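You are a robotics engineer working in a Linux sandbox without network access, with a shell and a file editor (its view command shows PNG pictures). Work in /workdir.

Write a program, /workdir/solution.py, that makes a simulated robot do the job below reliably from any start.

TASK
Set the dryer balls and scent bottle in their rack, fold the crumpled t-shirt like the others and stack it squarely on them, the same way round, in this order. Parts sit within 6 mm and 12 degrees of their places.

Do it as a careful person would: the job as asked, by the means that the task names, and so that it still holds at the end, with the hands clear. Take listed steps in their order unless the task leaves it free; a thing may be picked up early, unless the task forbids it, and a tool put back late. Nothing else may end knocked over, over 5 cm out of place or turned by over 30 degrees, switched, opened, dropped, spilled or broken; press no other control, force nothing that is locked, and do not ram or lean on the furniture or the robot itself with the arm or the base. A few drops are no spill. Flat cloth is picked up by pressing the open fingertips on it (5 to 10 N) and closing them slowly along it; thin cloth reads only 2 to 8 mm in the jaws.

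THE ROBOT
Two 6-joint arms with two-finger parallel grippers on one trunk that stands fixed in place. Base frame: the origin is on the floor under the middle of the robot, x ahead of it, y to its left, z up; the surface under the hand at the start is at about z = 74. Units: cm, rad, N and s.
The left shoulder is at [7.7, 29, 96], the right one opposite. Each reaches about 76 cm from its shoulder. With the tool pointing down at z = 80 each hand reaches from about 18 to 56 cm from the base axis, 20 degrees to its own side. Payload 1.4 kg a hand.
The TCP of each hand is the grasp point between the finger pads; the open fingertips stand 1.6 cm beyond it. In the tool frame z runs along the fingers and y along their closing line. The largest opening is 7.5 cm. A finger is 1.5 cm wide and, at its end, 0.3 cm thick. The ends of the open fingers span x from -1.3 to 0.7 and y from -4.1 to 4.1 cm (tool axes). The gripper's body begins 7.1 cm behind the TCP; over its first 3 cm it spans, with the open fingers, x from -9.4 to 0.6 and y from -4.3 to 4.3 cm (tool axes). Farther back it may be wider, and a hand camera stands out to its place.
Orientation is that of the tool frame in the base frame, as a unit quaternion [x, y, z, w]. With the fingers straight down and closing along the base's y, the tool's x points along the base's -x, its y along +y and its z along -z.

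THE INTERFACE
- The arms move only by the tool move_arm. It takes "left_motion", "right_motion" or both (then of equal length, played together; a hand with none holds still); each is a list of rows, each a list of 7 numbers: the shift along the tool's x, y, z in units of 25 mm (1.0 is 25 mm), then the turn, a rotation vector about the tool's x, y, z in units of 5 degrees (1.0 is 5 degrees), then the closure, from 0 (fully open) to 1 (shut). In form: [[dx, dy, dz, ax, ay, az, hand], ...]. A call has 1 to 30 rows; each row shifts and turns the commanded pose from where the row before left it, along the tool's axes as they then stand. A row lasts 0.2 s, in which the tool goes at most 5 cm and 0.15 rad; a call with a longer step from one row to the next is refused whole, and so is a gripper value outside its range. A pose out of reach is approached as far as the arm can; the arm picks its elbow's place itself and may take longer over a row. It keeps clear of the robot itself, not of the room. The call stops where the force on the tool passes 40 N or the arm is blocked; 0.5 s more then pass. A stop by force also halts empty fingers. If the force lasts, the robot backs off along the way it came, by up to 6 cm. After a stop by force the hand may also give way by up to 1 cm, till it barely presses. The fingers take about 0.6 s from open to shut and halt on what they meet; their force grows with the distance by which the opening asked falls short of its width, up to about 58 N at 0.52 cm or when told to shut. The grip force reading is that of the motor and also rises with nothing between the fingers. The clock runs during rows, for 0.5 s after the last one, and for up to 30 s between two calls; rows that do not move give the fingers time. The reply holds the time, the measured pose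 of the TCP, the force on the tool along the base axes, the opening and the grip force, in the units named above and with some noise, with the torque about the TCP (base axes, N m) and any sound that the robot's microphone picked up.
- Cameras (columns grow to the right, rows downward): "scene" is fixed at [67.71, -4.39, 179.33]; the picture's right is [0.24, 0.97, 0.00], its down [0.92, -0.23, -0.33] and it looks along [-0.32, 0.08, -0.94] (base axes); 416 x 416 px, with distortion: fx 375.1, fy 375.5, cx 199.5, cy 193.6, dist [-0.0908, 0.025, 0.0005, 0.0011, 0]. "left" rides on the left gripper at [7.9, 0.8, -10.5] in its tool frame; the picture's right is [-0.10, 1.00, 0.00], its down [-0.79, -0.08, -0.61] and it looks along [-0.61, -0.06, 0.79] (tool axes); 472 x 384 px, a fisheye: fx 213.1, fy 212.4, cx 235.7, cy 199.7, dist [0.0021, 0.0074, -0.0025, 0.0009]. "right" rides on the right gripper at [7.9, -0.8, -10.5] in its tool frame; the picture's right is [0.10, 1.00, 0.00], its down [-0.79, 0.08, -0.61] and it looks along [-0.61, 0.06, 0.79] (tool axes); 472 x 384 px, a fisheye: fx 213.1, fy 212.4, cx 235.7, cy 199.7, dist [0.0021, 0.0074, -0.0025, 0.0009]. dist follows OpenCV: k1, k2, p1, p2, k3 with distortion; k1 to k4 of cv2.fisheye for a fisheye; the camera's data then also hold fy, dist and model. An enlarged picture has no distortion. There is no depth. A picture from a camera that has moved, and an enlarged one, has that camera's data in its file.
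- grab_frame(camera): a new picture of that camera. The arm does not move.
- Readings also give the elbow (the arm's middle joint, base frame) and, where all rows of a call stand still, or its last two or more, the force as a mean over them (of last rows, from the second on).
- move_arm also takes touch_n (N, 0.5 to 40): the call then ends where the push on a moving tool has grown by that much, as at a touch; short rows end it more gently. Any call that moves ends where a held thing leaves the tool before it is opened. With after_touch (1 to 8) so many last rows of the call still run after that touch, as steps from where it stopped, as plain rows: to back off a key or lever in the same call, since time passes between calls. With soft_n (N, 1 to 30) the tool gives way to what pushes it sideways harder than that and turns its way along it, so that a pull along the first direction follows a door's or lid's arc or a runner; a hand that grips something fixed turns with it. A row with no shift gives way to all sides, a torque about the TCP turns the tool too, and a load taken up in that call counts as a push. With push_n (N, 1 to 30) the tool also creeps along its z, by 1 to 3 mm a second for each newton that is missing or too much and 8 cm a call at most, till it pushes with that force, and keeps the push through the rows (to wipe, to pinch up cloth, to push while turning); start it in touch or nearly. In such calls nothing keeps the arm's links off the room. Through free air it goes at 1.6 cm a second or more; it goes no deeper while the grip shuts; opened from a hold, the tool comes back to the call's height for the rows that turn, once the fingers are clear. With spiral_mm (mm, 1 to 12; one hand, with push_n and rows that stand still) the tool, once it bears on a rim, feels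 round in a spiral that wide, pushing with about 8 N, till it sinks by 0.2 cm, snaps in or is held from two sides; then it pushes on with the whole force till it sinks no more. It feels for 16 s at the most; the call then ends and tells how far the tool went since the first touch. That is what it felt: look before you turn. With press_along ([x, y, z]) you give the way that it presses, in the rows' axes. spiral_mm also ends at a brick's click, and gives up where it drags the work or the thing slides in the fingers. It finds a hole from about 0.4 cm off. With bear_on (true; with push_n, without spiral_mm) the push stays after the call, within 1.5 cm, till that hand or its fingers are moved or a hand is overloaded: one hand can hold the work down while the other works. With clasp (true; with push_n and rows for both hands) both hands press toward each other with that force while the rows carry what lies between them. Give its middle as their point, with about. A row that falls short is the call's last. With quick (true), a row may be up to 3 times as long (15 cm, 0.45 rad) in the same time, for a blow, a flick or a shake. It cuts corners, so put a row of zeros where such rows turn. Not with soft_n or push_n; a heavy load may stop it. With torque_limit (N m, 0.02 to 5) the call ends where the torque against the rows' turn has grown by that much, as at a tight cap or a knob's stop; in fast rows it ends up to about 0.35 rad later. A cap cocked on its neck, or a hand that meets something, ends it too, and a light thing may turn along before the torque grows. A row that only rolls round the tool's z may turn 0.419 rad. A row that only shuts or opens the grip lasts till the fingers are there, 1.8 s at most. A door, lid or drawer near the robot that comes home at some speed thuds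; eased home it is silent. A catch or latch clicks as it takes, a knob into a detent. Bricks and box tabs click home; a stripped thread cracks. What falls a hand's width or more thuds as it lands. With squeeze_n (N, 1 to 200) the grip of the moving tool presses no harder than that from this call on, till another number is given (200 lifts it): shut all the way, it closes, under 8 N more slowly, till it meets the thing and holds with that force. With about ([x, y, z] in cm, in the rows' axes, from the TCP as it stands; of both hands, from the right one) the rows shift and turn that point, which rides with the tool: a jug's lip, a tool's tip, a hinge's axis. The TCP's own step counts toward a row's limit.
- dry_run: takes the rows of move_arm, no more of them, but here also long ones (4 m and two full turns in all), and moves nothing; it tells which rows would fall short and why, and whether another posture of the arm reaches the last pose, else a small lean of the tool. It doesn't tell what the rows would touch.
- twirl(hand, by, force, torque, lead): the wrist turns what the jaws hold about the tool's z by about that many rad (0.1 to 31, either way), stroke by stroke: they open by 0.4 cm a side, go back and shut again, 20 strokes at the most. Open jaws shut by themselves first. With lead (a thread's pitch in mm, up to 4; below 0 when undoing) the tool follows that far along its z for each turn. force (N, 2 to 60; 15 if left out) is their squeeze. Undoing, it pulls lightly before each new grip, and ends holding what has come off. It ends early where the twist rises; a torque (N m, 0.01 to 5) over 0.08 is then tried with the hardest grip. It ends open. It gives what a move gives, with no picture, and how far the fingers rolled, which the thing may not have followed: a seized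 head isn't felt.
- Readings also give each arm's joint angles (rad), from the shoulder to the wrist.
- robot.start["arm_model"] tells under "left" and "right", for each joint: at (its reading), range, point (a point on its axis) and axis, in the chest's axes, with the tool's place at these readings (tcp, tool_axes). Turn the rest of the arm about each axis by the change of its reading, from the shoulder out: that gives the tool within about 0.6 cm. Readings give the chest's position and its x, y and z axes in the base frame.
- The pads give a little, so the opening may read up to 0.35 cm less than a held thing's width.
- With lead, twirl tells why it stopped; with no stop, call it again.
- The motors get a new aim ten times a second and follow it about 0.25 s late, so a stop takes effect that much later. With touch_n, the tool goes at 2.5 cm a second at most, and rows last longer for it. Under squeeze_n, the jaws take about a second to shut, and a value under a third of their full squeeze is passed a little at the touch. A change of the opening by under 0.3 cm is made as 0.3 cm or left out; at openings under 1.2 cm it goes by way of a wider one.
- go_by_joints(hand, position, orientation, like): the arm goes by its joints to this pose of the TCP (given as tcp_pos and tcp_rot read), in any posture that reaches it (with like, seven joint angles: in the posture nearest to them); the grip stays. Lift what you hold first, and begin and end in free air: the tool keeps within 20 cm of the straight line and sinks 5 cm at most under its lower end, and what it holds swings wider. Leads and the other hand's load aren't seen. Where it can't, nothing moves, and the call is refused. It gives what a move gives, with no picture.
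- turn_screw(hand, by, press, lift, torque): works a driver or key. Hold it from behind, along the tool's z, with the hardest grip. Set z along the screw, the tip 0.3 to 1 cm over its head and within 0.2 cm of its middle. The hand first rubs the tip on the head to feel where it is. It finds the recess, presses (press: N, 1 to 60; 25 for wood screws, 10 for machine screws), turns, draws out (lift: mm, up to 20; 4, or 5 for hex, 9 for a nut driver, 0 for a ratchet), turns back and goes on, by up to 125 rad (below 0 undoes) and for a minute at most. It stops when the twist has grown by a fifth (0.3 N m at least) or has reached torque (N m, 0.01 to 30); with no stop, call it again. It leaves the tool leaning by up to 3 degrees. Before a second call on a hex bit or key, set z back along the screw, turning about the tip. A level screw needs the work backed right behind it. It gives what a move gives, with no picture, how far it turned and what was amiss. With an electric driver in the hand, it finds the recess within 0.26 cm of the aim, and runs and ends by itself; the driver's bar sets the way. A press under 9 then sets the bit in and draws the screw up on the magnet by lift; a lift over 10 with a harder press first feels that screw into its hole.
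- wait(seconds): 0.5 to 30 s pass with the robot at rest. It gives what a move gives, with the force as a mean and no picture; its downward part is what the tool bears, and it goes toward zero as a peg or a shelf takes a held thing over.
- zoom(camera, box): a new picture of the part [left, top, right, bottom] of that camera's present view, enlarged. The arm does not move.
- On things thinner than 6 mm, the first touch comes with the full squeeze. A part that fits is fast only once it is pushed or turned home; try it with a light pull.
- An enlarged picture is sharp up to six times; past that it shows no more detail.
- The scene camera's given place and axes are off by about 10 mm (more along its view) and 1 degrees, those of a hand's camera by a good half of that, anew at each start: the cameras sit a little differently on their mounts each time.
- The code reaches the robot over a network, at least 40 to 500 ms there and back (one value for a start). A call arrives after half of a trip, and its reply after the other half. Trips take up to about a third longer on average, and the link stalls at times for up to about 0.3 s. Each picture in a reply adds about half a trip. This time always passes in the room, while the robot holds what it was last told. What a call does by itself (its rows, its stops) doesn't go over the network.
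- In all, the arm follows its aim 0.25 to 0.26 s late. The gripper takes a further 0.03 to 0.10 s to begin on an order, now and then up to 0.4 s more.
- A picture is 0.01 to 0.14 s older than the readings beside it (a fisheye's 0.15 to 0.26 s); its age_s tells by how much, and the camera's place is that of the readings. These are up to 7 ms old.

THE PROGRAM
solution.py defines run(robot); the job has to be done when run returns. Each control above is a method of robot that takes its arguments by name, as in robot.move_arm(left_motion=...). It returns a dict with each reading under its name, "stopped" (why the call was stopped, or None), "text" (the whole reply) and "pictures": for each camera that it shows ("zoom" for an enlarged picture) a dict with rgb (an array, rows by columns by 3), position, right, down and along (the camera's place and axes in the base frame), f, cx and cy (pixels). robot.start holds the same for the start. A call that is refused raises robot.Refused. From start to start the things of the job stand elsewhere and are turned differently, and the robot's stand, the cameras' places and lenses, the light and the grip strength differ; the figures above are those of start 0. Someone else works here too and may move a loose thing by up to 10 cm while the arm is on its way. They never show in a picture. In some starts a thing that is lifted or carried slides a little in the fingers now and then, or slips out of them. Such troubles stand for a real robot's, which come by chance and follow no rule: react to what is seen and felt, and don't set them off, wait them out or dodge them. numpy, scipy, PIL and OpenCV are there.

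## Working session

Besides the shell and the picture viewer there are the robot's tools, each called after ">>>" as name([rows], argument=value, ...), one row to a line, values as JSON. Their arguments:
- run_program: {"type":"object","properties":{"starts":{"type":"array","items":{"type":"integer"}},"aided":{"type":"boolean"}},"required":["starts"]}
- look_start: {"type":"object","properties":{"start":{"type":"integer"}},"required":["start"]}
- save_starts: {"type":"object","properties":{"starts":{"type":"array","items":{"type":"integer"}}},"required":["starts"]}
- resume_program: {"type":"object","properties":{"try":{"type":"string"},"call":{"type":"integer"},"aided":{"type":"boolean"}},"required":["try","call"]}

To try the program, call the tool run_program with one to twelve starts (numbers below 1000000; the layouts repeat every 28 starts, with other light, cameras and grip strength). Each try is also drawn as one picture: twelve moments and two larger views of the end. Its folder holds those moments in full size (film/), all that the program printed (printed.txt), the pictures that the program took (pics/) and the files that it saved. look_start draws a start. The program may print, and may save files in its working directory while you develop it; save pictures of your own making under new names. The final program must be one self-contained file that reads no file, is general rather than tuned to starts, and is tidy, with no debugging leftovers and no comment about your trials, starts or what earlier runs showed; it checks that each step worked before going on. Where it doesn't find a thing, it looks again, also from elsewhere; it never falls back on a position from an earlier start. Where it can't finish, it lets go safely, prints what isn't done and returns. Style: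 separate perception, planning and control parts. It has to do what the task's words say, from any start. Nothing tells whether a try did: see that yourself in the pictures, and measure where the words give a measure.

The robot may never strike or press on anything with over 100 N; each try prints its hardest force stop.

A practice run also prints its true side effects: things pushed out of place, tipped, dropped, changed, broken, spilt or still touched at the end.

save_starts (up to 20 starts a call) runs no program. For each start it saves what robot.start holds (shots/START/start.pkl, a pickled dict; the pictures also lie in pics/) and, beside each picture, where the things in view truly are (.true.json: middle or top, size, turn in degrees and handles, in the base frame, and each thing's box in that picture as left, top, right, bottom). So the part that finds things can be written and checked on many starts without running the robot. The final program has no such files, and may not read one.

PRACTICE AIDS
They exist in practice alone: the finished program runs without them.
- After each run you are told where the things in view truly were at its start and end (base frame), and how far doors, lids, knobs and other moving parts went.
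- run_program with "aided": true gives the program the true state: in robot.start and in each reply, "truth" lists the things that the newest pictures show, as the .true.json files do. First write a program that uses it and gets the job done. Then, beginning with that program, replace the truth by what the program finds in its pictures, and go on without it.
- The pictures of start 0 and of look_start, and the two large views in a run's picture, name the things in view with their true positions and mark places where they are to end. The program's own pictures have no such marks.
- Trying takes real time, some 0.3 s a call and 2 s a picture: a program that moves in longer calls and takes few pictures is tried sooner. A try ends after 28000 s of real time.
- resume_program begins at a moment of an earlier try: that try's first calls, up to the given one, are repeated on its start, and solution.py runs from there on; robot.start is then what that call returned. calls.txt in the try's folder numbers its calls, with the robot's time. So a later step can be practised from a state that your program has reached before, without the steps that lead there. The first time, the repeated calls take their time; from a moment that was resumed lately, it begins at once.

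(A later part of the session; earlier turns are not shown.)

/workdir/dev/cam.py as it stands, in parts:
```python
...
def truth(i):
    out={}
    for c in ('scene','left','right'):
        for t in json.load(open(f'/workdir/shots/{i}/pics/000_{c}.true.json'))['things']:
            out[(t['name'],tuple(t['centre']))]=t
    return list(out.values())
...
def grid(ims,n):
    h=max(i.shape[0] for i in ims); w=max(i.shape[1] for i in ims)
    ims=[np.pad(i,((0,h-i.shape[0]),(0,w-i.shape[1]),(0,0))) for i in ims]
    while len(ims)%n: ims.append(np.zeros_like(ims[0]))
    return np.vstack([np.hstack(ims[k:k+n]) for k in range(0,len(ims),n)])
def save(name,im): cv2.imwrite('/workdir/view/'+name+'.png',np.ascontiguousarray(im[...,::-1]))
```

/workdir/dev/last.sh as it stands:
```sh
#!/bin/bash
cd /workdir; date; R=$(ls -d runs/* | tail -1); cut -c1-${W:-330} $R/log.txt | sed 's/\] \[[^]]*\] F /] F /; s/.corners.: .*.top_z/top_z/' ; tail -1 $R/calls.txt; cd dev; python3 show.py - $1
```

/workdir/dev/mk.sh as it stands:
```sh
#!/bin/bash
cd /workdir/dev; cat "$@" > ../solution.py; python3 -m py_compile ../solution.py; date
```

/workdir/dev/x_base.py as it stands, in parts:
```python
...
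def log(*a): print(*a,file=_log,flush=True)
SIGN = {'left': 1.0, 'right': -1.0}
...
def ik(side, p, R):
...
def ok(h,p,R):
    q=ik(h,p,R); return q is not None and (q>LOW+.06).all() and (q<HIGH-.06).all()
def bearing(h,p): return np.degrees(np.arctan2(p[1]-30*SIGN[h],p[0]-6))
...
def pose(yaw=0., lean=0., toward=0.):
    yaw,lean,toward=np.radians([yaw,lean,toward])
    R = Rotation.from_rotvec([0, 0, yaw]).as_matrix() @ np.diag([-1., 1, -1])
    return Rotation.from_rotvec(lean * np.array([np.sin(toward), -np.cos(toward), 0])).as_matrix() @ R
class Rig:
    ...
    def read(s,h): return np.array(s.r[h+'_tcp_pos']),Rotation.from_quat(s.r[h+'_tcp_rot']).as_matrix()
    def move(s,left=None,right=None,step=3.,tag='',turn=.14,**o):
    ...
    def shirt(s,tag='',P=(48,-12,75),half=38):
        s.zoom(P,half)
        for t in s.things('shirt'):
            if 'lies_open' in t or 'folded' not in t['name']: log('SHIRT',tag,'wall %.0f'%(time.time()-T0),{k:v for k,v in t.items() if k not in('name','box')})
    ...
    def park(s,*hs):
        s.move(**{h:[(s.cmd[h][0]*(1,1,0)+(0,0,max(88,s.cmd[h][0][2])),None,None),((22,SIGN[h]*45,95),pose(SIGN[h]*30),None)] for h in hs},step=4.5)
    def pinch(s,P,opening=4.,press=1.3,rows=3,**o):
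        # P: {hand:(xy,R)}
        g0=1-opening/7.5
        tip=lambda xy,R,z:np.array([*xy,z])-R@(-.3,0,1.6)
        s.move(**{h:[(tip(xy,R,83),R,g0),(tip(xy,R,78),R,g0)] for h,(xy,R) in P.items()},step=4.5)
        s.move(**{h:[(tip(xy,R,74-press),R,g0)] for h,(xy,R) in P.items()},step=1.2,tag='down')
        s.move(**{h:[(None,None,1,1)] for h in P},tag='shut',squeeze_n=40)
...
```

>>> resume_program(try="runs/016_start14", call=157, aided=true)

```text
start 14: the program ran to its end; ended at 335 s after 17 calls; force stops 0; side effects: none; picture: runs/017_start14/film.png
truly, at the start (base frame, cm): wooden ball rack middle [55.9, 34.9, 74.9], turned 93.0 degrees; wool dryer ball middle [47.6, 3.8, 76.6], turned -4.0 degrees; wool dryer ball middle [67.3, 3.4, 76.6], turned -174.0 degrees; wool dryer ball middle [53.1, 21.6, 76.6], turned 3.0 degrees; wool dryer ball middle [41.5, 19.9, 76.6], turned 33.0 degrees; wool dryer ball middle [43.2, -5.8, 76.6], turned 35.0 degrees; wool dryer ball middle [35.1, -21.6, 76.6], turned -111.0 degrees; scent bottle middle [42.5, -15.3, 77.2], turned 22.0 degrees; teal t-shirt middle [57.2, -14.0, 76.2], its own corners (two of the hem, then the upper outer ends) [[52.1, -16.4, 74.3], [57.6, -13.4, 74.2], [60.4, -20.2, 74.1], [52.8, -2.5, 74.1]], the middle of its top edge [61.7, -10.5, 74.2], 22% lying open
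truly, at the end (base frame, cm): wooden ball rack middle [55.9, 34.9, 74.9], turned 93.0 degrees; wool dryer ball middle [57.7, 38.3, 77.5], turned 80.0 degrees; wool dryer ball middle [51.5, 31.4, 77.5], turned -178.0 degrees; wool dryer ball middle [64.5, 32.0, 77.6], turned -44.0 degrees; wool dryer ball middle [64.1, 38.6, 77.5], turned 93.0 degrees; wool dryer ball middle [57.9, 31.6, 77.5], turned 28.0 degrees; wool dryer ball middle [51.2, 38.1, 77.5], turned 0.0 degrees; scent bottle middle [45.8, 34.3, 77.7], turned 94.0 degrees; teal t-shirt middle [50.6, 0.2, 75.0], its own corners (two of the hem, then the upper outer ends) [[33.2, 3.2, 75.0], [33.9, -2.3, 75.1], [64.2, -2.3, 76.9], [63.0, 0.4, 76.0]], the middle of its top edge [64.1, 0.4, 74.2], 48% lying open; folded teal t-shirt middle [59.9, -42.9, 77.1], turned -93.0 degrees; folded teal t-shirt middle [59.8, -42.9, 75.0], turned -96.0 degrees; wooden tray middle [50.0, 73.0, 75.1], turned -90.0 degrees
```

```bash
cd /workdir/dev; ./last.sh
```

```text
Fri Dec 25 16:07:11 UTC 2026
 t 310.3 left at [35.94 12.66 80.52] err [-0.06  0.06  0.92] F [0.5, 0.2, 1.5] open 2.82 0.0 
down t 312.6 left at [36.16 12.61 75.96] err [0.16 0.01 1.66] F [-3.1, 2.2, 6.7] open 3.11 0.0 
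shut t 315.0 left at [36.25 12.2  75.93] err [ 0.25 -0.4   1.63] F [0.0, 0.3, 7.6] open 0.25 37.0 
fold t 317.5 left at [32.82  4.45 77.39] err [-0.18  0.15  0.69] F [-2.6, 3.5, 2.3] open 0.25 37.6 
 t 318.6 left at [32.93  4.36 77.31] err [-0.07  0.06  0.61] F [-2.2, 3.2, 0.6] open 2.26 0.1 
 t 319.9 left at [32.77  4.76 83.13] err [-0.23  0.46 -0.57] F [-0.3, 0.2, -1.2] open 2.26 0.1 
 t 321.9 left at [33.32 19.98 89.83] err [ 0.32 -0.02 -0.17] F [3.8, -1.5, 0.1] open 2.26 0.1 
 t 324.6 left at [32.6   7.91 85.61] err [-0.1   1.91  6.01] F [-3.5, 2.8, -0.2] open 2.95 0.0 ['row 10 (row 10: the arm would meet the other arm; short by 2.1 cm and 0.035 rad)']
 t 324.6 right at [32.26 -7.91 85.41] err [-0.74 -2.41  5.81] F [-3.6, -3.4, -1.1] open 2.92 0.1 ['row 10 (row 10: the arm would meet the other arm; short by 2.1 cm and 0.035 rad)']
down t 325.5 left at [32.59  7.92 85.55] err [-0.11  1.92 11.25] F [0.4, 0.1, -0.4] open 2.95 0.1 ['the arm was blocked (arm near the other arm); the commanded pose is now the measured one
down t 325.5 right at [32.27 -7.89 85.28] err [-0.73 -2.39 10.98] F [0.8, 0.2, -0.4] open 2.92 0.1 ['the arm was blocked (arm near the other arm); the commanded pose is now the measured one
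shut t 327.2 left at [32.57  7.94 85.55] err [-0.02  0.02  0.  ] F [-1.2, 1.8, -0.7] open 0.0 15.1 
shut t 327.2 right at [32.27 -7.9  85.28] err [ 0.   -0.01  0.  ] F [0.5, -0.6, 0.0] open 0.0 24.2 
fold t 328.1 left at [32.76  7.87 85.69] err [-30.24   1.87   7.89] F [-3.0, 3.6, 0.3] open 0.0 15.5 ['row 1 (row 1: the arm would meet the other arm; short by 1.6 cm and 0.0 rad)']
fold t 328.1 right at [33.93 -7.01 85.31] err [-29.07  -1.51   7.51] F [-5.8, -3.6, 0.5] open 0.0 24.2 ['row 1 (row 1: the arm would meet the other arm; short by 1.6 cm and 0.0 rad)']
 t 329.3 left at [32.78  7.78 85.74] err [ 0.02 -0.09  0.05] F [0.2, -0.1, 0.9] open 2.2 0.1 
 t 329.3 right at [34.01 -7.05 85.31] err [ 0.08 -0.04  0.  ] F [-2.6, -1.5, 0.1] open 2.2 0.0 
 t 330.6 left at [32.62  8.09 91.73] err [-0.14  0.22 -0.96] F [-0.6, 1.4, -1.8] open 2.2 0.1 
 t 330.6 right at [34.08 -6.98 91.67] err [ 0.15  0.03 -0.64] F [-3.6, -2.9, -2.0] open 2.2 0.0 
 t 332.6 left at [44.93 19.79 90.24] err [-0.07 -0.21  0.24] F [2.1, -0.7, 0.9] open 2.2 0.0 
 t 332.6 right at [ 44.83 -20.03  89.91] err [-0.17 -0.03 -0.09] F [-4.9, -1.2, -1.3] open 2.2 0.0 
 t 335.1 left at [22.15 45.31 94.81] err [ 0.15  0.31 -0.19] F [1.0, 1.5, -0.4] open 2.2 0.0 
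 t 335.1 right at [ 22.17 -44.79  95.1 ] err [0.17 0.21 0.1 ] F [3.3, -1.2, -0.9] open 2.2 0.1 
SHIRT f3 wall 100 {'centre': [50.6, 0.2, 75.0], top_z': 78.4, 'own_corners': [[33.2, 3.2, 75.0], [33.9, -2.3, 75.1], [64.2, -2.3, 76.9], [63.0, 0.4, 76.0]], 'lies_open': 0.48, 'neck': [64.1, 0.4, 74.2]}
174 335.3 s zoom
/workdir/runs/017_start14 3
```

View /workdir/view/a.png

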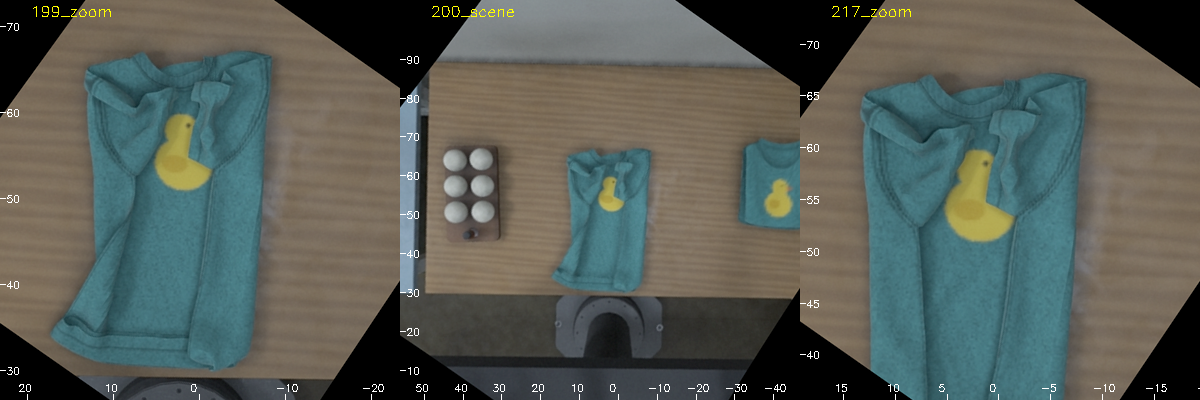

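```bash
cd /workdir/dev; cat > x1.py <<'EOF'
def lpose(yaw,lx,ly):
    # fingers point toward (lx,ly) given in degrees
    return pose(yaw,np.hypot(lx,ly),np.degrees(np.arctan2(ly,lx)))
def dry(g,**W):
    M={}
    for h,w in W.items():
        p,R=g.cmd[h]; M[h+'_motion']=[]
        for q,S in w:
            M[h+'_motion'].append([float(v) for v in (*(R.T@(q-p)/2.5),*(Rotation.from_matrix(R.T@S).as_rotvec()/np.radians(5)),.6)]); p,R=q,S
    return g.robot.dry_run(**M)
def run(robot):
    g=Rig(robot)
    first=True
    for x,yc,yaw,lx,ly,dx in [(x,0,yaw,lx,ly,0) for x,lx in((35,0),(50,10),(62,35)) for yaw in (0,-45,-90) for ly in (0,15,30,45)]:
        W={}
        for h,s in SIGN.items():
            R=lpose(s*yaw,lx,-s*ly)
            W[h]=[(np.array([x+s*dx/2,yc+s*w,z])-R@(-.3,0,1.6),R) for w,z in [(16,95),(16,85)]+[(w,78) for w in np.arange(12,0,-.5)]]
        r=dry(g,**W)
        if first: log(r); first=False
        log(x,yaw,lx,ly,r['text'][:200].replace('\n',' | '))
EOF
./mk.sh x_base.py x1.py
```

```text
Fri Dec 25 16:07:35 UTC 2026
```

>>> run_program(starts=[14], aided=true)

```text
start 14: the program ran to its end; ended at 8 s after 36 calls; force stops 0; side effects: none; picture: runs/018_start14/film.png
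truly, at the start (base frame, cm): wooden ball rack middle [55.9, 34.9, 74.9], turned 93.0 degrees; wool dryer ball middle [47.6, 3.8, 76.6], turned -4.0 degrees; wool dryer ball middle [67.3, 3.4, 76.6], turned -174.0 degrees; wool dryer ball middle [53.1, 21.6, 76.6], turned 3.0 degrees; wool dryer ball middle [41.5, 19.9, 76.6], turned 33.0 degrees; wool dryer ball middle [43.2, -5.8, 76.6], turned 35.0 degrees; wool dryer ball middle [35.1, -21.6, 76.6], turned -111.0 degrees; scent bottle middle [42.5, -15.3, 77.2], turned 22.0 degrees; teal t-shirt middle [57.2, -14.0, 76.2], its own corners (two of the hem, then the upper outer ends) [[52.1, -16.4, 74.3], [57.6, -13.4, 74.2], [60.4, -20.2, 74.1], [52.8, -2.5, 74.1]], the middle of its top edge [61.7, -10.5, 74.2], 22% lying open
truly, at the end (base frame, cm): wooden ball rack middle [55.9, 34.9, 74.9], turned 93.0 degrees; wool dryer ball middle [47.6, 3.8, 76.6], turned -4.0 degrees; wool dryer ball middle [67.3, 3.4, 76.6], turned -174.0 degrees; wool dryer ball middle [53.1, 21.6, 76.6], turned 3.0 degrees; wool dryer ball middle [41.5, 19.9, 76.6], turned 33.0 degrees; wool dryer ball middle [43.2, -5.8, 76.6], turned 35.0 degrees; wool dryer ball middle [35.1, -21.6, 76.6], turned -111.0 degrees; scent bottle middle [42.5, -15.3, 77.2], turned 22.0 degrees; teal t-shirt middle [57.2, -14.0, 76.2], its own corners (two of the hem, then the upper outer ends) [[52.1, -16.4, 74.3], [57.6, -13.4, 74.2], [60.4, -20.2, 74.1], [52.8, -2.5, 74.1]], the middle of its top edge [61.7, -10.5, 74.2], 22% lying open
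```

```bash
cd /workdir; R=$(ls -d runs/* | tail -1); head -1 $R/log.txt | cut -c1-2500; tail -n +2 $R/log.txt
```

```text
{'stopped': None, 'text': 'left hand would fall short: row 12 (row 12: the arm would meet the other arm; short by 0.4 cm and 0.0 rad; no clear posture reaches the last pose from here; it does with the tool turned by [-0.262, 0.0, 0.0] rad about the base axes)', 'left hand would fall short': 'row 12 (row 12: the arm would meet the other arm; short by 0.4 cm and 0.0 rad; no clear posture reaches the last pose from here; it does with the tool turned by [-0.262, 0.0, 0.0] rad about the base axes)', 'truth': [{'name': 'wooden ball rack', 'centre': [55.9, 34.9, 74.9], 'size': [13.2, 24.4, 1.8], 'yaw': 93.0, 'tilt': 0, 'foot_top_z': [74.0, 75.8]}, {'name': 'wool dryer ball', 'centre': [47.6, 3.8, 76.6], 'size': [5.2, 5.0, 5.2], 'yaw': -4.0, 'tilt': 0, 'foot_top_z': [74.0, 79.2]}, {'name': 'wool dryer ball', 'centre': [67.3, 3.4, 76.6], 'size': [5.2, 5.0, 5.2], 'yaw': -174.0, 'tilt': 0, 'foot_top_z': [74.0, 79.2]}, {'name': 'wool dryer ball', 'centre': [53.1, 21.6, 76.6], 'size': [5.2, 5.0, 5.2], 'yaw': 3.0, 'tilt': 0, 'foot_top_z': [74.0, 79.2]}, {'name': 'wool dryer ball', 'centre': [41.5, 19.9, 76.6], 'size': [5.2, 5.0, 5.2], 'yaw': 33.0, 'tilt': 0, 'foot_top_z': [74.0, 79.2]}, {'name': 'wool dryer ball', 'centre': [43.2, -5.8, 76.6], 'size': [5.2, 5.0, 5.2], 'yaw': 35.0, 'tilt': 0, 'foot_top_z': [74.0, 79.2]}, {'name': 'wool dryer ball', 'centre': [35.1, -21.6, 76.6], 'size': [5.2, 5.0, 5.2], 'yaw': -111.0, 'tilt': 0, 'foot_top_z': [74.0, 79.2]}, {'name': 'scent bottle', 'centre': [42.5, -15.3, 77.2], 'size': [2.4, 2.4, 6.4], 'yaw': 22.0, 'tilt': 0, 'foot_top_z': [74.0, 80.4]}, {'name': 'teal t-shirt', 'centre': [57.2, -14.0, 76.2], 'corners': [[57.5,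 -23.6, 75.7], [67.8, -10.9, 75.0], [51.6, -2.4, 74.5], [46.1, -15.8, 75.5]], 'top_z': 80.5, 'own_corners': [[52.1, -16.4, 74.3], [57.6, -13.4, 74.2], [60.4, -20.2, 74.1], [52.8, -2.5, 74.1]], 'lies_open': 0.22, 'neck': [61.7, -10.5, 74.2]}], 'pictures': {}}
35 0 0 0 left hand would fall short: row 12 (row 12: the arm would meet the other arm; short by 0.4 cm and 0.0 rad; no clear posture reaches the last pose from here; it does with the tool turned by [-0.262, 0.
35 0 0 15 every row is in reach
35 0 0 30 every row is in reach
35 0 0 45 every row is in reach
35 -45 0 0 left hand would fall short: row 6 (row 6: the arm would meet the other arm; short by 0.3 cm and 0.0 rad; no clear posture reaches the last pose from here; it does with the tool turned by [-0.192, 0.19
35 -45 0 15 right hand would fall short: row 16 (row 16: the arm would meet the other arm; short by 0.5 cm and 0.0 rad; another posture of the arm reaches the last pose)
35 -45 0 30 every row is in reach
35 -45 0 45 every row is in reach
35 -90 0 0 left hand would fall short: row 3 (row 3: the arm would meet the other arm; short by 0.4 cm and 0.0 rad; no clear posture reaches the last pose from here; it does with the tool turned by [-0.524, 0.0,
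35 -90 0 15 every row is in reach
35 -90 0 30 every row is in reach
35 -90 0 45 every row is in reach
50 0 10 0 every row is in reach
50 0 10 15 every row is in reach
50 0 10 30 every row is in reach
50 0 10 45 every row is in reach
50 -45 10 0 left hand would fall short: row 8, 26 (row 8: the arm would meet the other arm; short by 0.6 cm and 0.0 rad; no clear posture reaches the last pose from here; it does with the tool turned by [0.0, -0.
50 -45 10 15 every row is in reach
50 -45 10 30 every row is in reach
50 -45 10 45 every row is in reach
50 -90 10 0 left hand would fall short: row 5 (row 5: the arm would meet the other arm; short by 0.5 cm and 0.0 rad; another posture of the arm reaches the last pose)
50 -90 10 15 left hand would fall short: row 15 (row 15: the arm would meet the other arm; short by 0.5 cm and 0.0 rad; another posture of the arm reaches the last pose)
50 -90 10 30 left hand would fall short: row 25 (row 25: the arm would meet the other arm; short by 0.4 cm and 0.0 rad; another posture of the arm reaches the last pose)
50 -90 10 45 every row is in reach
62 0 35 0 left hand would fall short: row 15 (row 15: the arm would meet the other arm; short by 0.4 cm and 0.0 rad; another posture of the arm reaches the last pose)
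62 0 35 15 left hand would fall short: row 25 (row 25: the arm would meet the other arm; short by 0.3 cm and 0.0 rad; another posture of the arm reaches the last pose)
62 0 35 30 every row is in reach
62 0 35 45 every row is in reach
62 -45 35 0 left hand would fall short: row 25, 26 (row 25: the arm is stretched; short by 0.6 cm and 0.0 rad; no clear posture reaches the last pose from here; it does with the tool turned by [0.0, -0.262, 0.0] 
62 -45 35 15 left hand would fall short: row 19 (row 19: the arm would meet the other arm; short by 0.3 cm and 0.0 rad; another posture of the arm reaches the last pose)
62 -45 35 30 every row is in reach
62 -45 35 45 every row is in reach
62 -90 35 0 every row is in reach
62 -90 35 15 left hand would fall short: row 16 (row 16: the arm would meet the other arm; short by 0.3 cm and 0.0 rad; another posture of the arm reaches the last pose)
62 -90 35 30 every row is in reach
62 -90 35 45 every row is in reach
```

```bash
cd /workdir/dev; cat > lay.py <<'EOF'
from cam import *
X0=[25,28,25,31,18,25,25,20,20,13,26,20,30,25,29,29,31,19,15,20,15,29,15,19,15,20,26,15]
PILE=[(54,-53,0),(52,-48,8),(43,-55,-22),(59,-51,-15),(49,-41,20),(46,-73,-25),(50,-63,8),(39,-48,16),(48,-47,0),(36.5,-42,-4),(50,-50,18),(52,-45,2),(48,-53,8),(47,-59,15),(60,-43,-3),(55,-55,-5),(55,-54,12),(47,-38,-31),(38,-62,25),(43.5,-48,25),(42,-51,-20),(58,-38,0),(42,-37,-15),(51,-43,2),(43,-42,20),(46,-49,0),(50,-40,-5),(44,-53,8)]
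def rect(c,s,a):
    a=np.radians(a); R=np.array([[np.cos(a),-np.sin(a)],[np.sin(a),np.cos(a)]])
    return np.array(c[:2])+np.array([[-1,-1],[1,-1],[1,1],[-1,1]])*np.array(s[:2])/2@R.T
RACK=[[t for t in truth(i) if 'rack' in t['name']][0] for i in range(28)]
if __name__=='__main__':
    ims=[]; s=1.9
    px=lambda P:np.round(np.stack([(58-np.asarray(P)[...,1])*s,(95-np.asarray(P)[...,0])*s],-1)).astype(np.int32)
    for i in range(28):
        im=np.full((int(95*s),int(146*s),3),255,np.uint8)
        cv2.rectangle(im,tuple(px((X0[i]+60,58))),tuple(px((X0[i],-88))),(230,210,170),-1)
        r=RACK[i]; cv2.fillPoly(im,[px(rect(r['centre'],r['size'],r['yaw']))],(100,50,20))
        cv2.fillPoly(im,[px(rect(PILE[i],(22.9,18.9),PILE[i][2]))],(20,130,130))
        for t in truth(i):
            if 'lies_open' in t: cv2.circle(im,tuple(px(t['centre'][:2])),int(10*s),(20,160,160),1)
        for sg,c in((1,(255,0,0)),(-1,(0,0,255))): cv2.circle(im,tuple(px((6,30*sg))),int(66*s),c,1); cv2.circle(im,tuple(px((6,30*sg))),3,c,-1)
        cv2.line(im,tuple(px((0,0))),tuple(px((95,0))),(150,150,150))
        cv2.putText(im,str(i),(4,14),0,.5,(0,0,0)); im[:,-1]=0; im[-1]=0; ims.append(im)
    save('a',grid(ims,6))
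EOF
python3 lay.py
```

```text
(no output)
```

View /workdir/view/a.png

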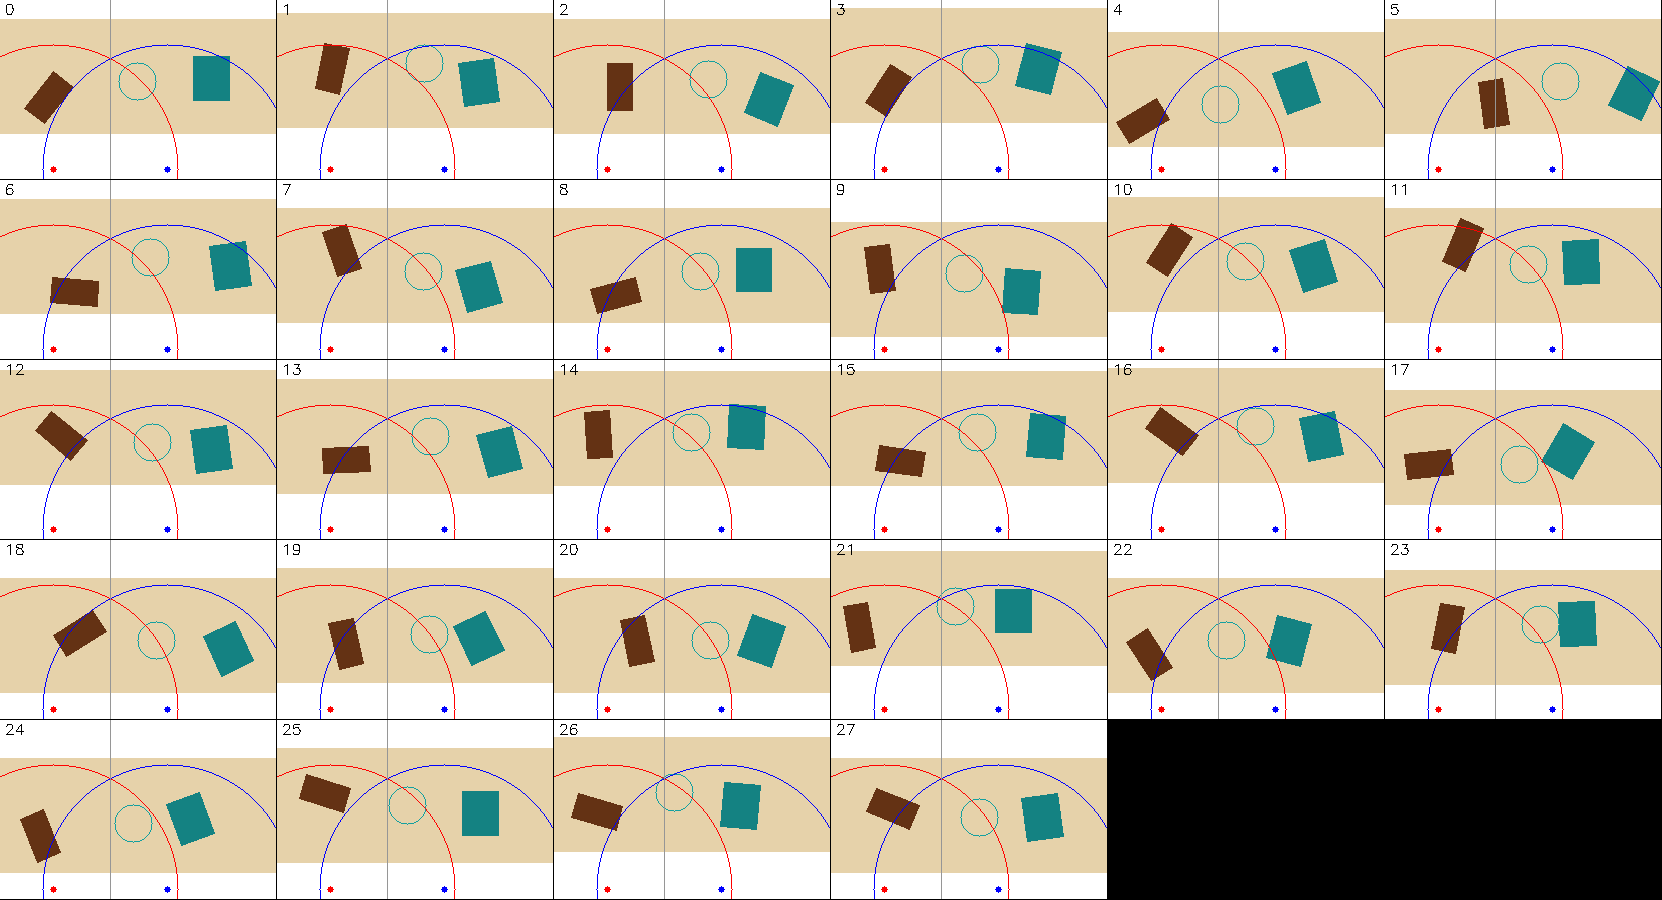

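```bash
cd /workdir/dev; cat >> x_base.py <<'EOF'
def lpose(yaw,lx,ly): return pose(yaw,np.hypot(lx,ly),np.degrees(np.arctan2(ly,lx)))
def fit(h,p,R,up=0):
    b=np.radians(bearing(h,p))
    for a in range(0,70,2):
        S=Rotation.from_rotvec(np.radians(a)*np.array([np.sin(b),-np.cos(b),0])).as_matrix()@R
        if ok(h,p,S) and ok(h,np.add(p,(0,0,up)),S): return S
    raise ValueError(('unreachable',h,p))
def tip(h,p,R,grip=None,up=0):
    S=fit(h,np.array(p)+(0,0,1),R,up); return (np.array(p,float)-S@(-.3,0,1.6),S,grip)
EOF
python3 - <<'EOF'
s=open('/workdir/dev/x_base.py').read()
s=s.replace("""        s.move(**{h:[(s.cmd[h][0]*(1,1,0)+(0,0,max(88,s.cmd[h][0][2])),None,None),((22""","""        s.move(**{h:[(lambda p:(p,fit(h,p,s.cmd[h][1]),None))(s.cmd[h][0]*(1,1,0)+(0,0,max(88,s.cmd[h][0][2]))),((22""")
open('/workdir/dev/x_base.py','w').write(s)
EOF
cat > x1.py <<'EOF'
def run(robot):
    g=Rig(robot)
    Y={'left':6.5,'right':-5.8}
    g.pinch({h:((32.8,Y[h]),lpose(-90*s,0,-30*s)) for h,s in SIGN.items()},opening=3.5)
    robot.grab_frame(camera='left')
    path=[(33,78,0),(37,84,0),(45,88,10),(54,86,10),(61,80,10),(64.5,77,10)]
    g.move(**{h:[tip(h,(x,Y[h],z),lpose(-90*s,0,-30*s),1) for x,z,l in path] for h,s in SIGN.items()},step=2.5)
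    robot.grab_frame(camera='left')
    g.move(**{h:[(None,None,.65,1)] for h in SIGN})
    g.move(**{h:[(g.cmd[h][0]-g.cmd[h][1][:,2]*8,None,None)] for h in SIGN})
    g.park('left','right'); g.shirt('f3',(55,0,75),20)
EOF
./mk.sh x_base.py x1.py
```

```text
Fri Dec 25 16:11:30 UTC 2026
```

>>> resume_program(try="runs/017_start14", call=174, aided=true)

```text
start 14: the program ran to its end; ended at 357 s after 11 calls; force stops 0; side effects: none; picture: runs/019_start14/film.png
truly, at the start (base frame, cm): wooden ball rack middle [55.9, 34.9, 74.9], turned 93.0 degrees; wool dryer ball middle [47.6, 3.8, 76.6], turned -4.0 degrees; wool dryer ball middle [67.3, 3.4, 76.6], turned -174.0 degrees; wool dryer ball middle [53.1, 21.6, 76.6], turned 3.0 degrees; wool dryer ball middle [41.5, 19.9, 76.6], turned 33.0 degrees; wool dryer ball middle [43.2, -5.8, 76.6], turned 35.0 degrees; wool dryer ball middle [35.1, -21.6, 76.6], turned -111.0 degrees; scent bottle middle [42.5, -15.3, 77.2], turned 22.0 degrees; teal t-shirt middle [57.2, -14.0, 76.2], its own corners (two of the hem, then the upper outer ends) [[52.1, -16.4, 74.3], [57.6, -13.4, 74.2], [60.4, -20.2, 74.1], [52.8, -2.5, 74.1]], the middle of its top edge [61.7, -10.5, 74.2], 22% lying open
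truly, at the end (base frame, cm): wooden ball rack middle [55.9, 34.9, 74.9], turned 93.0 degrees; wool dryer ball middle [57.7, 38.3, 77.5], turned 80.0 degrees; wool dryer ball middle [51.5, 31.4, 77.5], turned -178.0 degrees; wool dryer ball middle [64.5, 32.0, 77.6], turned -44.0 degrees; wool dryer ball middle [64.1, 38.6, 77.5], turned 93.0 degrees; wool dryer ball middle [57.9, 31.6, 77.5], turned 28.0 degrees; wool dryer ball middle [51.2, 38.1, 77.5], turned 0.0 degrees; scent bottle middle [45.8, 34.3, 77.7], turned 94.0 degrees; teal t-shirt middle [60.1, 0.9, 75.7], its own corners (two of the hem, then the upper outer ends) [[61.9, 2.6, 77.7], [69.5, -1.9, 76.8], [65.5, -1.8, 75.6], [63.8, 0.3, 75.7]], the middle of its top edge [64.4, 0.5, 74.2], 24% lying open; folded teal t-shirt middle [59.9, -42.9, 77.1], turned -93.0 degrees; folded teal t-shirt middle [59.8, -42.9, 75.0], turned -96.0 degrees
```

```bash
cd /workdir/dev; ./last.sh
```

```text
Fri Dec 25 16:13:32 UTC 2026
 t 340.0 left at [33.1   7.04 80.01] err [ 0.3  -0.52  0.77] F [0.0, 0.4, 2.0] open 3.4 0.0 
 t 340.0 right at [33.11 -7.03 79.82] err [ 0.31 -0.17  0.58] F [-0.2, -1.6, 2.1] open 3.5 0.1 
down t 341.8 left at [33.58  6.13 76.6 ] err [ 0.78 -1.43  2.66] F [-2.9, 4.3, 17.4] open 3.4 0.0 
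down t 341.8 right at [33.81 -5.95 76.41] err [1.01 0.91 2.47] F [-2.5, -3.5, 13.2] open 3.48 0.2 
shut t 344.5 left at [33.85  5.58 76.66] err [ 1.05 -1.98  2.72] F [-3.6, 3.1, 14.8] open 0.5 38.5 
shut t 344.5 right at [34.59 -5.55 76.45] err [1.79 1.31 2.51] F [0.1, -1.8, 11.0] open 0.52 37.3 
 t 349.9 left at [63.95  6.77 79.44] err [-0.18 -0.94  1.41] F [-1.6, 0.1, 2.0] open 0.48 36.4 
 t 349.9 right at [64.02 -6.58 79.14] err [-0.11  0.43  1.12] F [6.6, 2.1, 1.0] open 0.49 35.9 
 t 351.3 left at [63.99  6.79 79.2 ] err [-0.14 -0.92  1.17] F [-7.6, 1.7, 1.6] open 2.58 0.0 
 t 351.3 right at [64.05 -6.59 79.04] err [-0.08  0.42  1.02] F [2.3, 0.7, 1.5] open 2.59 0.0 
 t 352.6 left at [61.8  11.94 83.53] err [-0.21 -0.62 -0.5 ] F [9.4, -2.0, -1.1] open 2.58 0.0 
 t 352.6 right at [ 62.08 -11.63  83.75] err [ 0.05  0.25 -0.26] F [9.1, 1.4, -0.6] open 2.59 0.0 
 t 357.0 left at [21.79 44.39 94.92] err [-0.21 -0.61 -0.08] F [-0.5, -1.0, -2.2] open 2.58 0.1 
 t 357.0 right at [ 22.15 -45.07  94.82] err [ 0.15 -0.07 -0.18] F [-2.5, 2.8, -1.3] open 2.59 0.0 
SHIRT f3 wall 91 {'centre': [60.1, 0.9, 75.7], top_z': 80.5, 'own_corners': [[61.9, 2.6, 77.7], [69.5, -1.9, 76.8], [65.5, -1.8, 75.6], [63.8, 0.3, 75.7]], 'lies_open': 0.24, 'neck': [64.4, 0.5, 74.2]}
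185 357.2 s zoom
/workdir/runs/019_start14 5
```

View /workdir/view/a.png

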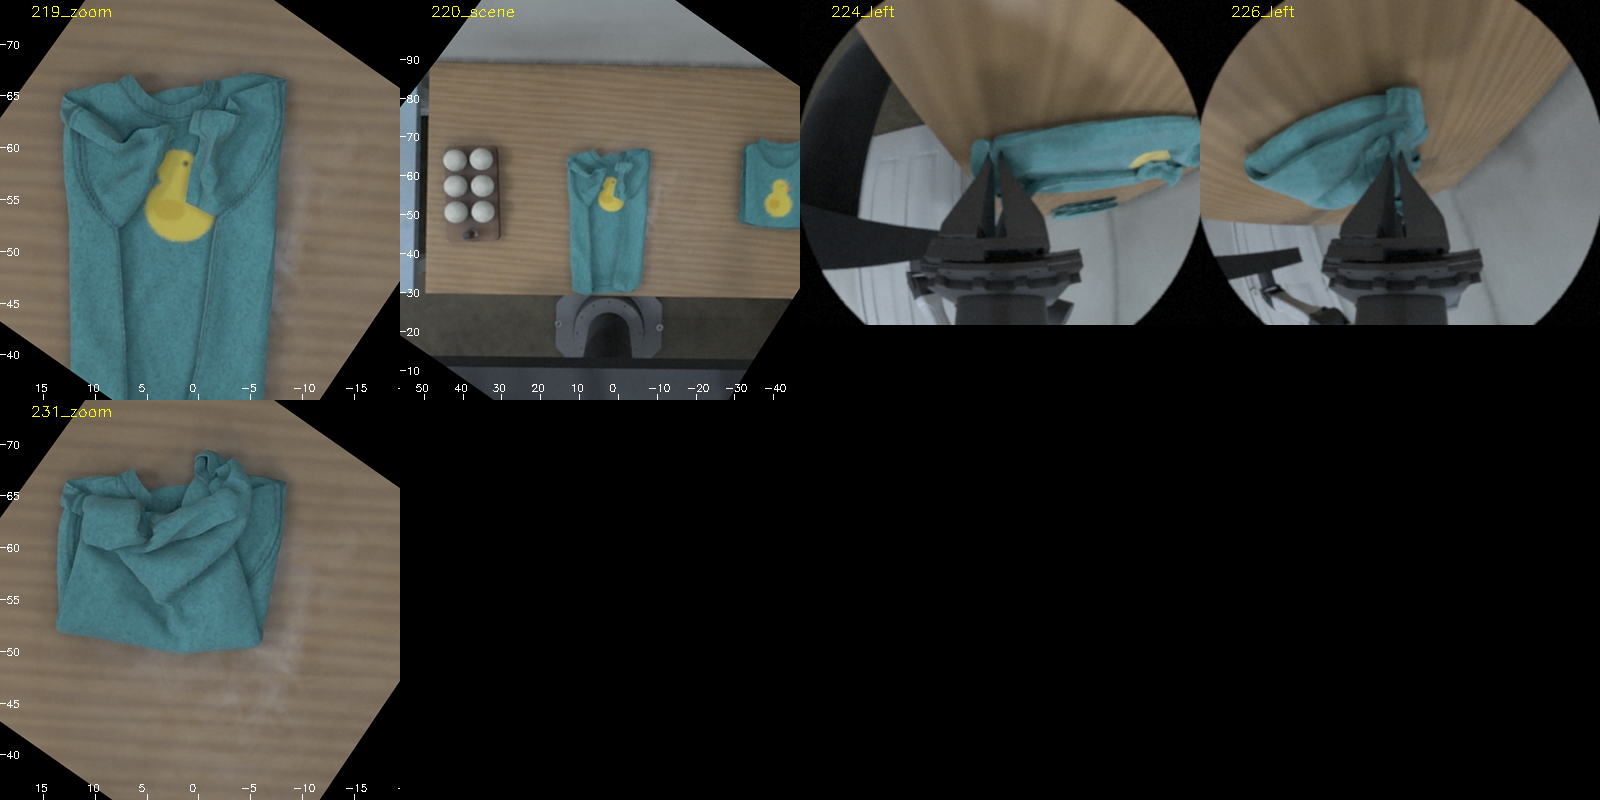

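View /workdir/runs/019_start14/film.png

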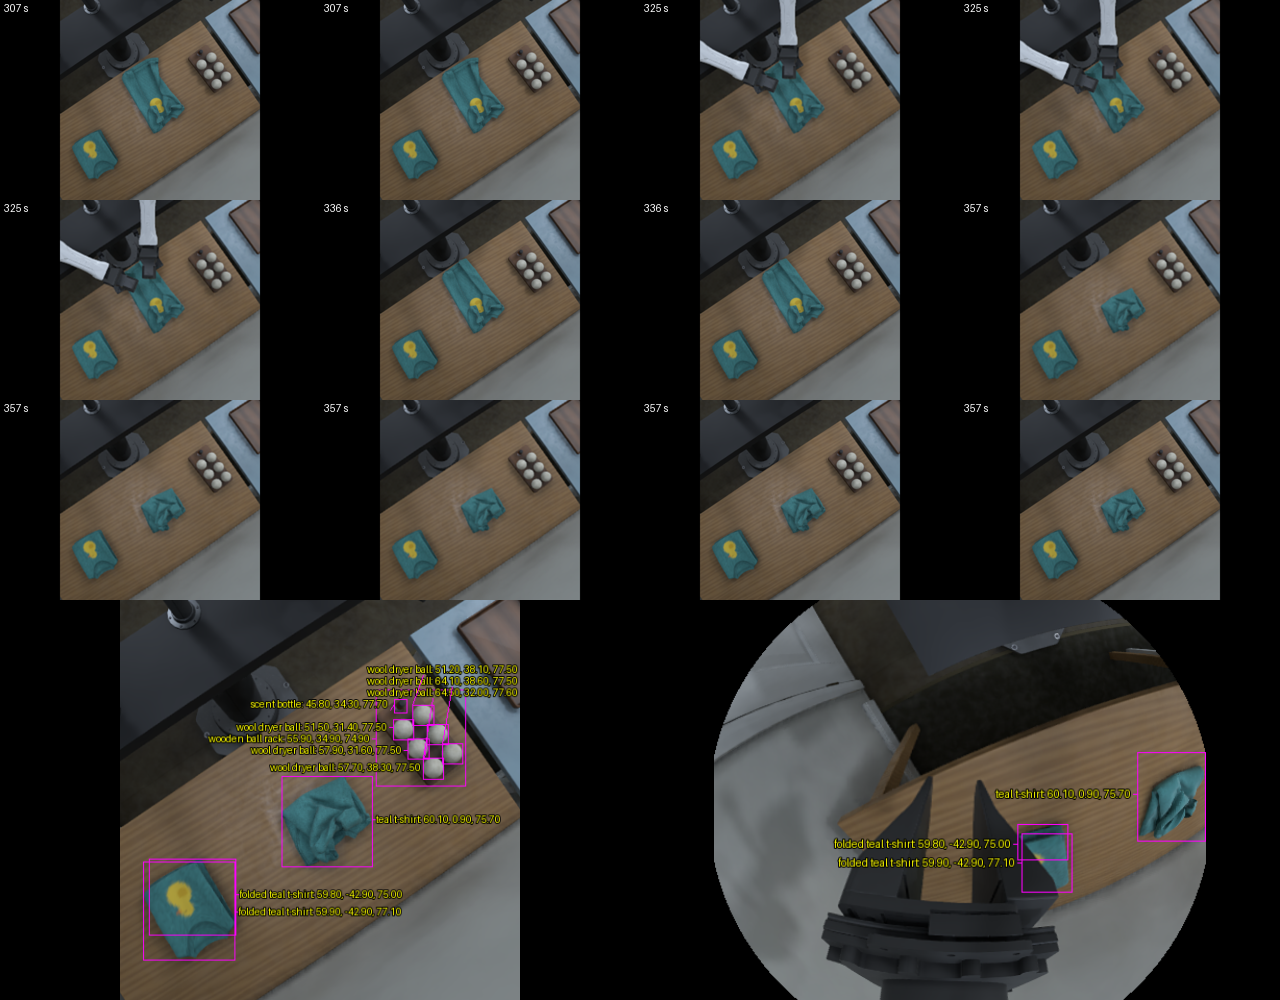

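View /workdir/runs/019_start14/pics/226_left.png

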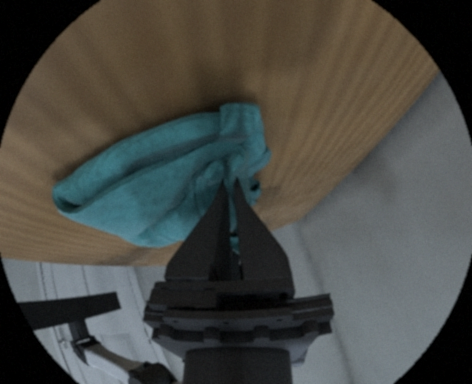

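```bash
cd /workdir/dev; cat >> x_base.py <<'EOF'
def observer(h,eye,at):
    # hand pose that puts its camera at eye looking at 'at'
    s=SIGN[h]; eye=np.array(eye,float); d=np.array(at)-eye; d/=np.linalg.norm(d)
    ca=np.array([-.61,-.06*s,.79]); ca/=np.linalg.norm(ca); best=None
    R0=Rotation.align_vectors([d],[ca])[0].as_matrix()
    for a in range(0,360,10):
        R=Rotation.from_rotvec(d*np.radians(a)).as_matrix()@R0; p=eye-R@(7.9,.8*s,-10.5)
        if ok(h,p,R) and p[2]>80:
            q=ik(h,p,R); c=abs(q[5])+abs(q[4]-1.57)
            if best is None or c<best[0]: best=(c,p,R)
    return best[1],best[2]
EOF
cat > x1.py <<'EOF'
def scoop(h,xy,R,w,z=74):
    s=-np.sign(R[2,1])
    return np.array([*xy,z])-R@(-.3,s*(w/2+.3),1.6)
def run(robot):
    g=Rig(robot)
    p,R=observer('left',(30,22,92),(52,0,85))
    g.move(left=[(p,R,0)])
    R=lpose(90,55,0); w=5.; o=1-w/7.5
    g.move(right=[(scoop('right',(46,1.8),R,w,86),R,o),(scoop('right',(48,1.8),R,w,77),R,o)],step=4.5)
    g.move(right=[(scoop('right',(49,1.8),R,w,73.2),R,o)],step=1)
    robot.grab_frame(camera='left'); robot.grab_frame(camera='right')
    g.move(right=[(scoop('right',(54,1.8),R,w,73.2),R,o)],step=.7)
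    robot.grab_frame(camera='left'); robot.grab_frame(camera='right')
    g.move(right=[(None,None,1,1)],squeeze_n=40)
    robot.grab_frame(camera='left'); robot.grab_frame(camera='right')
    g.move(right=[tip('right',(55,0,85),lpose(90,45,0),1),tip('right',(57,-3,98),lpose(90,30,0),1)],step=2)
    robot.grab_frame(camera='left'); robot.grab_frame(camera='right')
    g.shirt('hang',(56,-3,90),20)
EOF
./mk.sh x_base.py x1.py; cd ..; python3 -c "
from solution import *
print(observer('left',(30,22,92),(52,0,85)))
for y in (90,-90):
  R=lpose(y,55,0); print(y,ik('right',scoop('right',(49,1.8),R,5),R))
print(tip('right',(57,-3,98),lpose(90,30,0),1))
"; rm -f log.txt
```

```text
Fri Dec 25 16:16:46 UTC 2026
(array([39.06, 12.95, 88.95]), array([[-0.52,  0.68,  0.52],
       [ 0.57,  0.73, -0.38],
       [-0.64,  0.1 , -0.76]]))
90 [ 0.88  0.99  1.62 -0.21  2.25 -0.96]
-90 [ 0.75  0.86  1.97 -0.49  2.16  2.06]
(array([56.04, -3.39, 99.25]), array([[ 0.  , -0.8 ,  0.6 ],
       [-1.  ,  0.04,  0.05],
       [-0.07, -0.6 , -0.8 ]]), 1)
```

```bash
cd /workdir/dev; sed -i "s/observer('left',(30,22,92),(52,0,85))/observer('left',(44,32,92),(52,0,83))/" x1.py; ./mk.sh x_base.py x1.py; cd ..; python3 -c "
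from solution import *
print(observer('left',(44,32,92),(52,0,83)))"; rm -f log.txt
```

```text
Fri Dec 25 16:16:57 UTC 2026
(array([47.05, 19.72, 88.38]), array([[-0.26,  0.95,  0.17],
       [ 0.76,  0.31, -0.58],
       [-0.6 , -0.02, -0.8 ]]))
```

>>> resume_program(try="runs/019_start14", call=185, aided=true)

```text
start 14: the program ran to its end; ended at 378 s after 16 calls; force stops 1, the hardest at 40 N; side effects: db tee is still touched; picture: runs/020_start14/film.png
truly, at the start (base frame, cm): wooden ball rack middle [55.9, 34.9, 74.9], turned 93.0 degrees; wool dryer ball middle [47.6, 3.8, 76.6], turned -4.0 degrees; wool dryer ball middle [67.3, 3.4, 76.6], turned -174.0 degrees; wool dryer ball middle [53.1, 21.6, 76.6], turned 3.0 degrees; wool dryer ball middle [41.5, 19.9, 76.6], turned 33.0 degrees; wool dryer ball middle [43.2, -5.8, 76.6], turned 35.0 degrees; wool dryer ball middle [35.1, -21.6, 76.6], turned -111.0 degrees; scent bottle middle [42.5, -15.3, 77.2], turned 22.0 degrees; teal t-shirt middle [57.2, -14.0, 76.2], its own corners (two of the hem, then the upper outer ends) [[52.1, -16.4, 74.3], [57.6, -13.4, 74.2], [60.4, -20.2, 74.1], [52.8, -2.5, 74.1]], the middle of its top edge [61.7, -10.5, 74.2], 22% lying open
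truly, at the end (base frame, cm): wooden ball rack middle [55.9, 34.9, 74.9], turned 93.0 degrees; wool dryer ball middle [57.7, 38.3, 77.5], turned 80.0 degrees; wool dryer ball middle [51.5, 31.4, 77.5], turned -178.0 degrees; wool dryer ball middle [64.5, 32.0, 77.6], turned -44.0 degrees; wool dryer ball middle [64.1, 38.6, 77.5], turned 93.0 degrees; wool dryer ball middle [57.9, 31.6, 77.5], turned 28.0 degrees; scent bottle middle [45.8, 34.3, 77.7], turned 94.0 degrees; teal t-shirt middle [55.9, -4.0, 85.8], its own corners (two of the hem, then the upper outer ends) [[59.9, 1.8, 74.9], [59.5, -8.8, 74.2], [50.3, -11.0, 74.3], [54.9, 4.3, 77.8]], the middle of its top edge [61.6, -4.1, 79.9], 15% lying open; folded teal t-shirt middle [59.9, -42.9, 77.1], turned -93.0 degrees
```

```bash
cd /workdir/dev; ./last.sh
```

```text
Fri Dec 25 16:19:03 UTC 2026
 t 361.1 left at [47.29 20.6  88.56] err [0.24 0.88 0.18] F [-1.9, 0.2, -0.6] open 7.46 0.0 
 t 365.6 right at [47.96  0.96 80.74] err [-0.34 -0.54  0.53] F [-1.3, -0.6, 2.9] open 4.99 0.0 
 t 367.1 right at [48.87  1.21 78.36] err [-0.43 -0.29  1.95] F [-8.9, -6.3, 9.1] open 4.98 0.0 
 t 369.9 right at [51.53  3.22 78.57] err [-2.77  1.72  2.16] F [0.9, 1.5, 0.3] open 4.99 0.0 ['the force on the tool passed its limit at 40 N (the readings are from after the stop); t
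 t 372.8 right at [51.4   3.1  78.37] err [-0.13 -0.12 -0.2 ] F [-2.5, -3.3, 0.9] open 0.37 60.0 ['3, the hardest at 40 N']
 t 376.6 right at [55.73 -3.53 99.93] err [-0.31 -0.14  0.68] F [-7.6, -6.4, -3.1] open 0.41 37.6 ['3, the hardest at 40 N']
SHIRT hang wall 91 {'centre': [56.0, -4.0, 85.8], top_z': 99.3, 'own_corners': [[60.4, 3.0, 75.2], [59.5, -8.8, 74.2], [50.3, -11.1, 74.3], [55.0, 4.0, 77.7]], 'lies_open': 0.15, 'neck': [61.8, -4.3, 80.0]}
201 377.4 s zoom
/workdir/runs/020_start14 11
```

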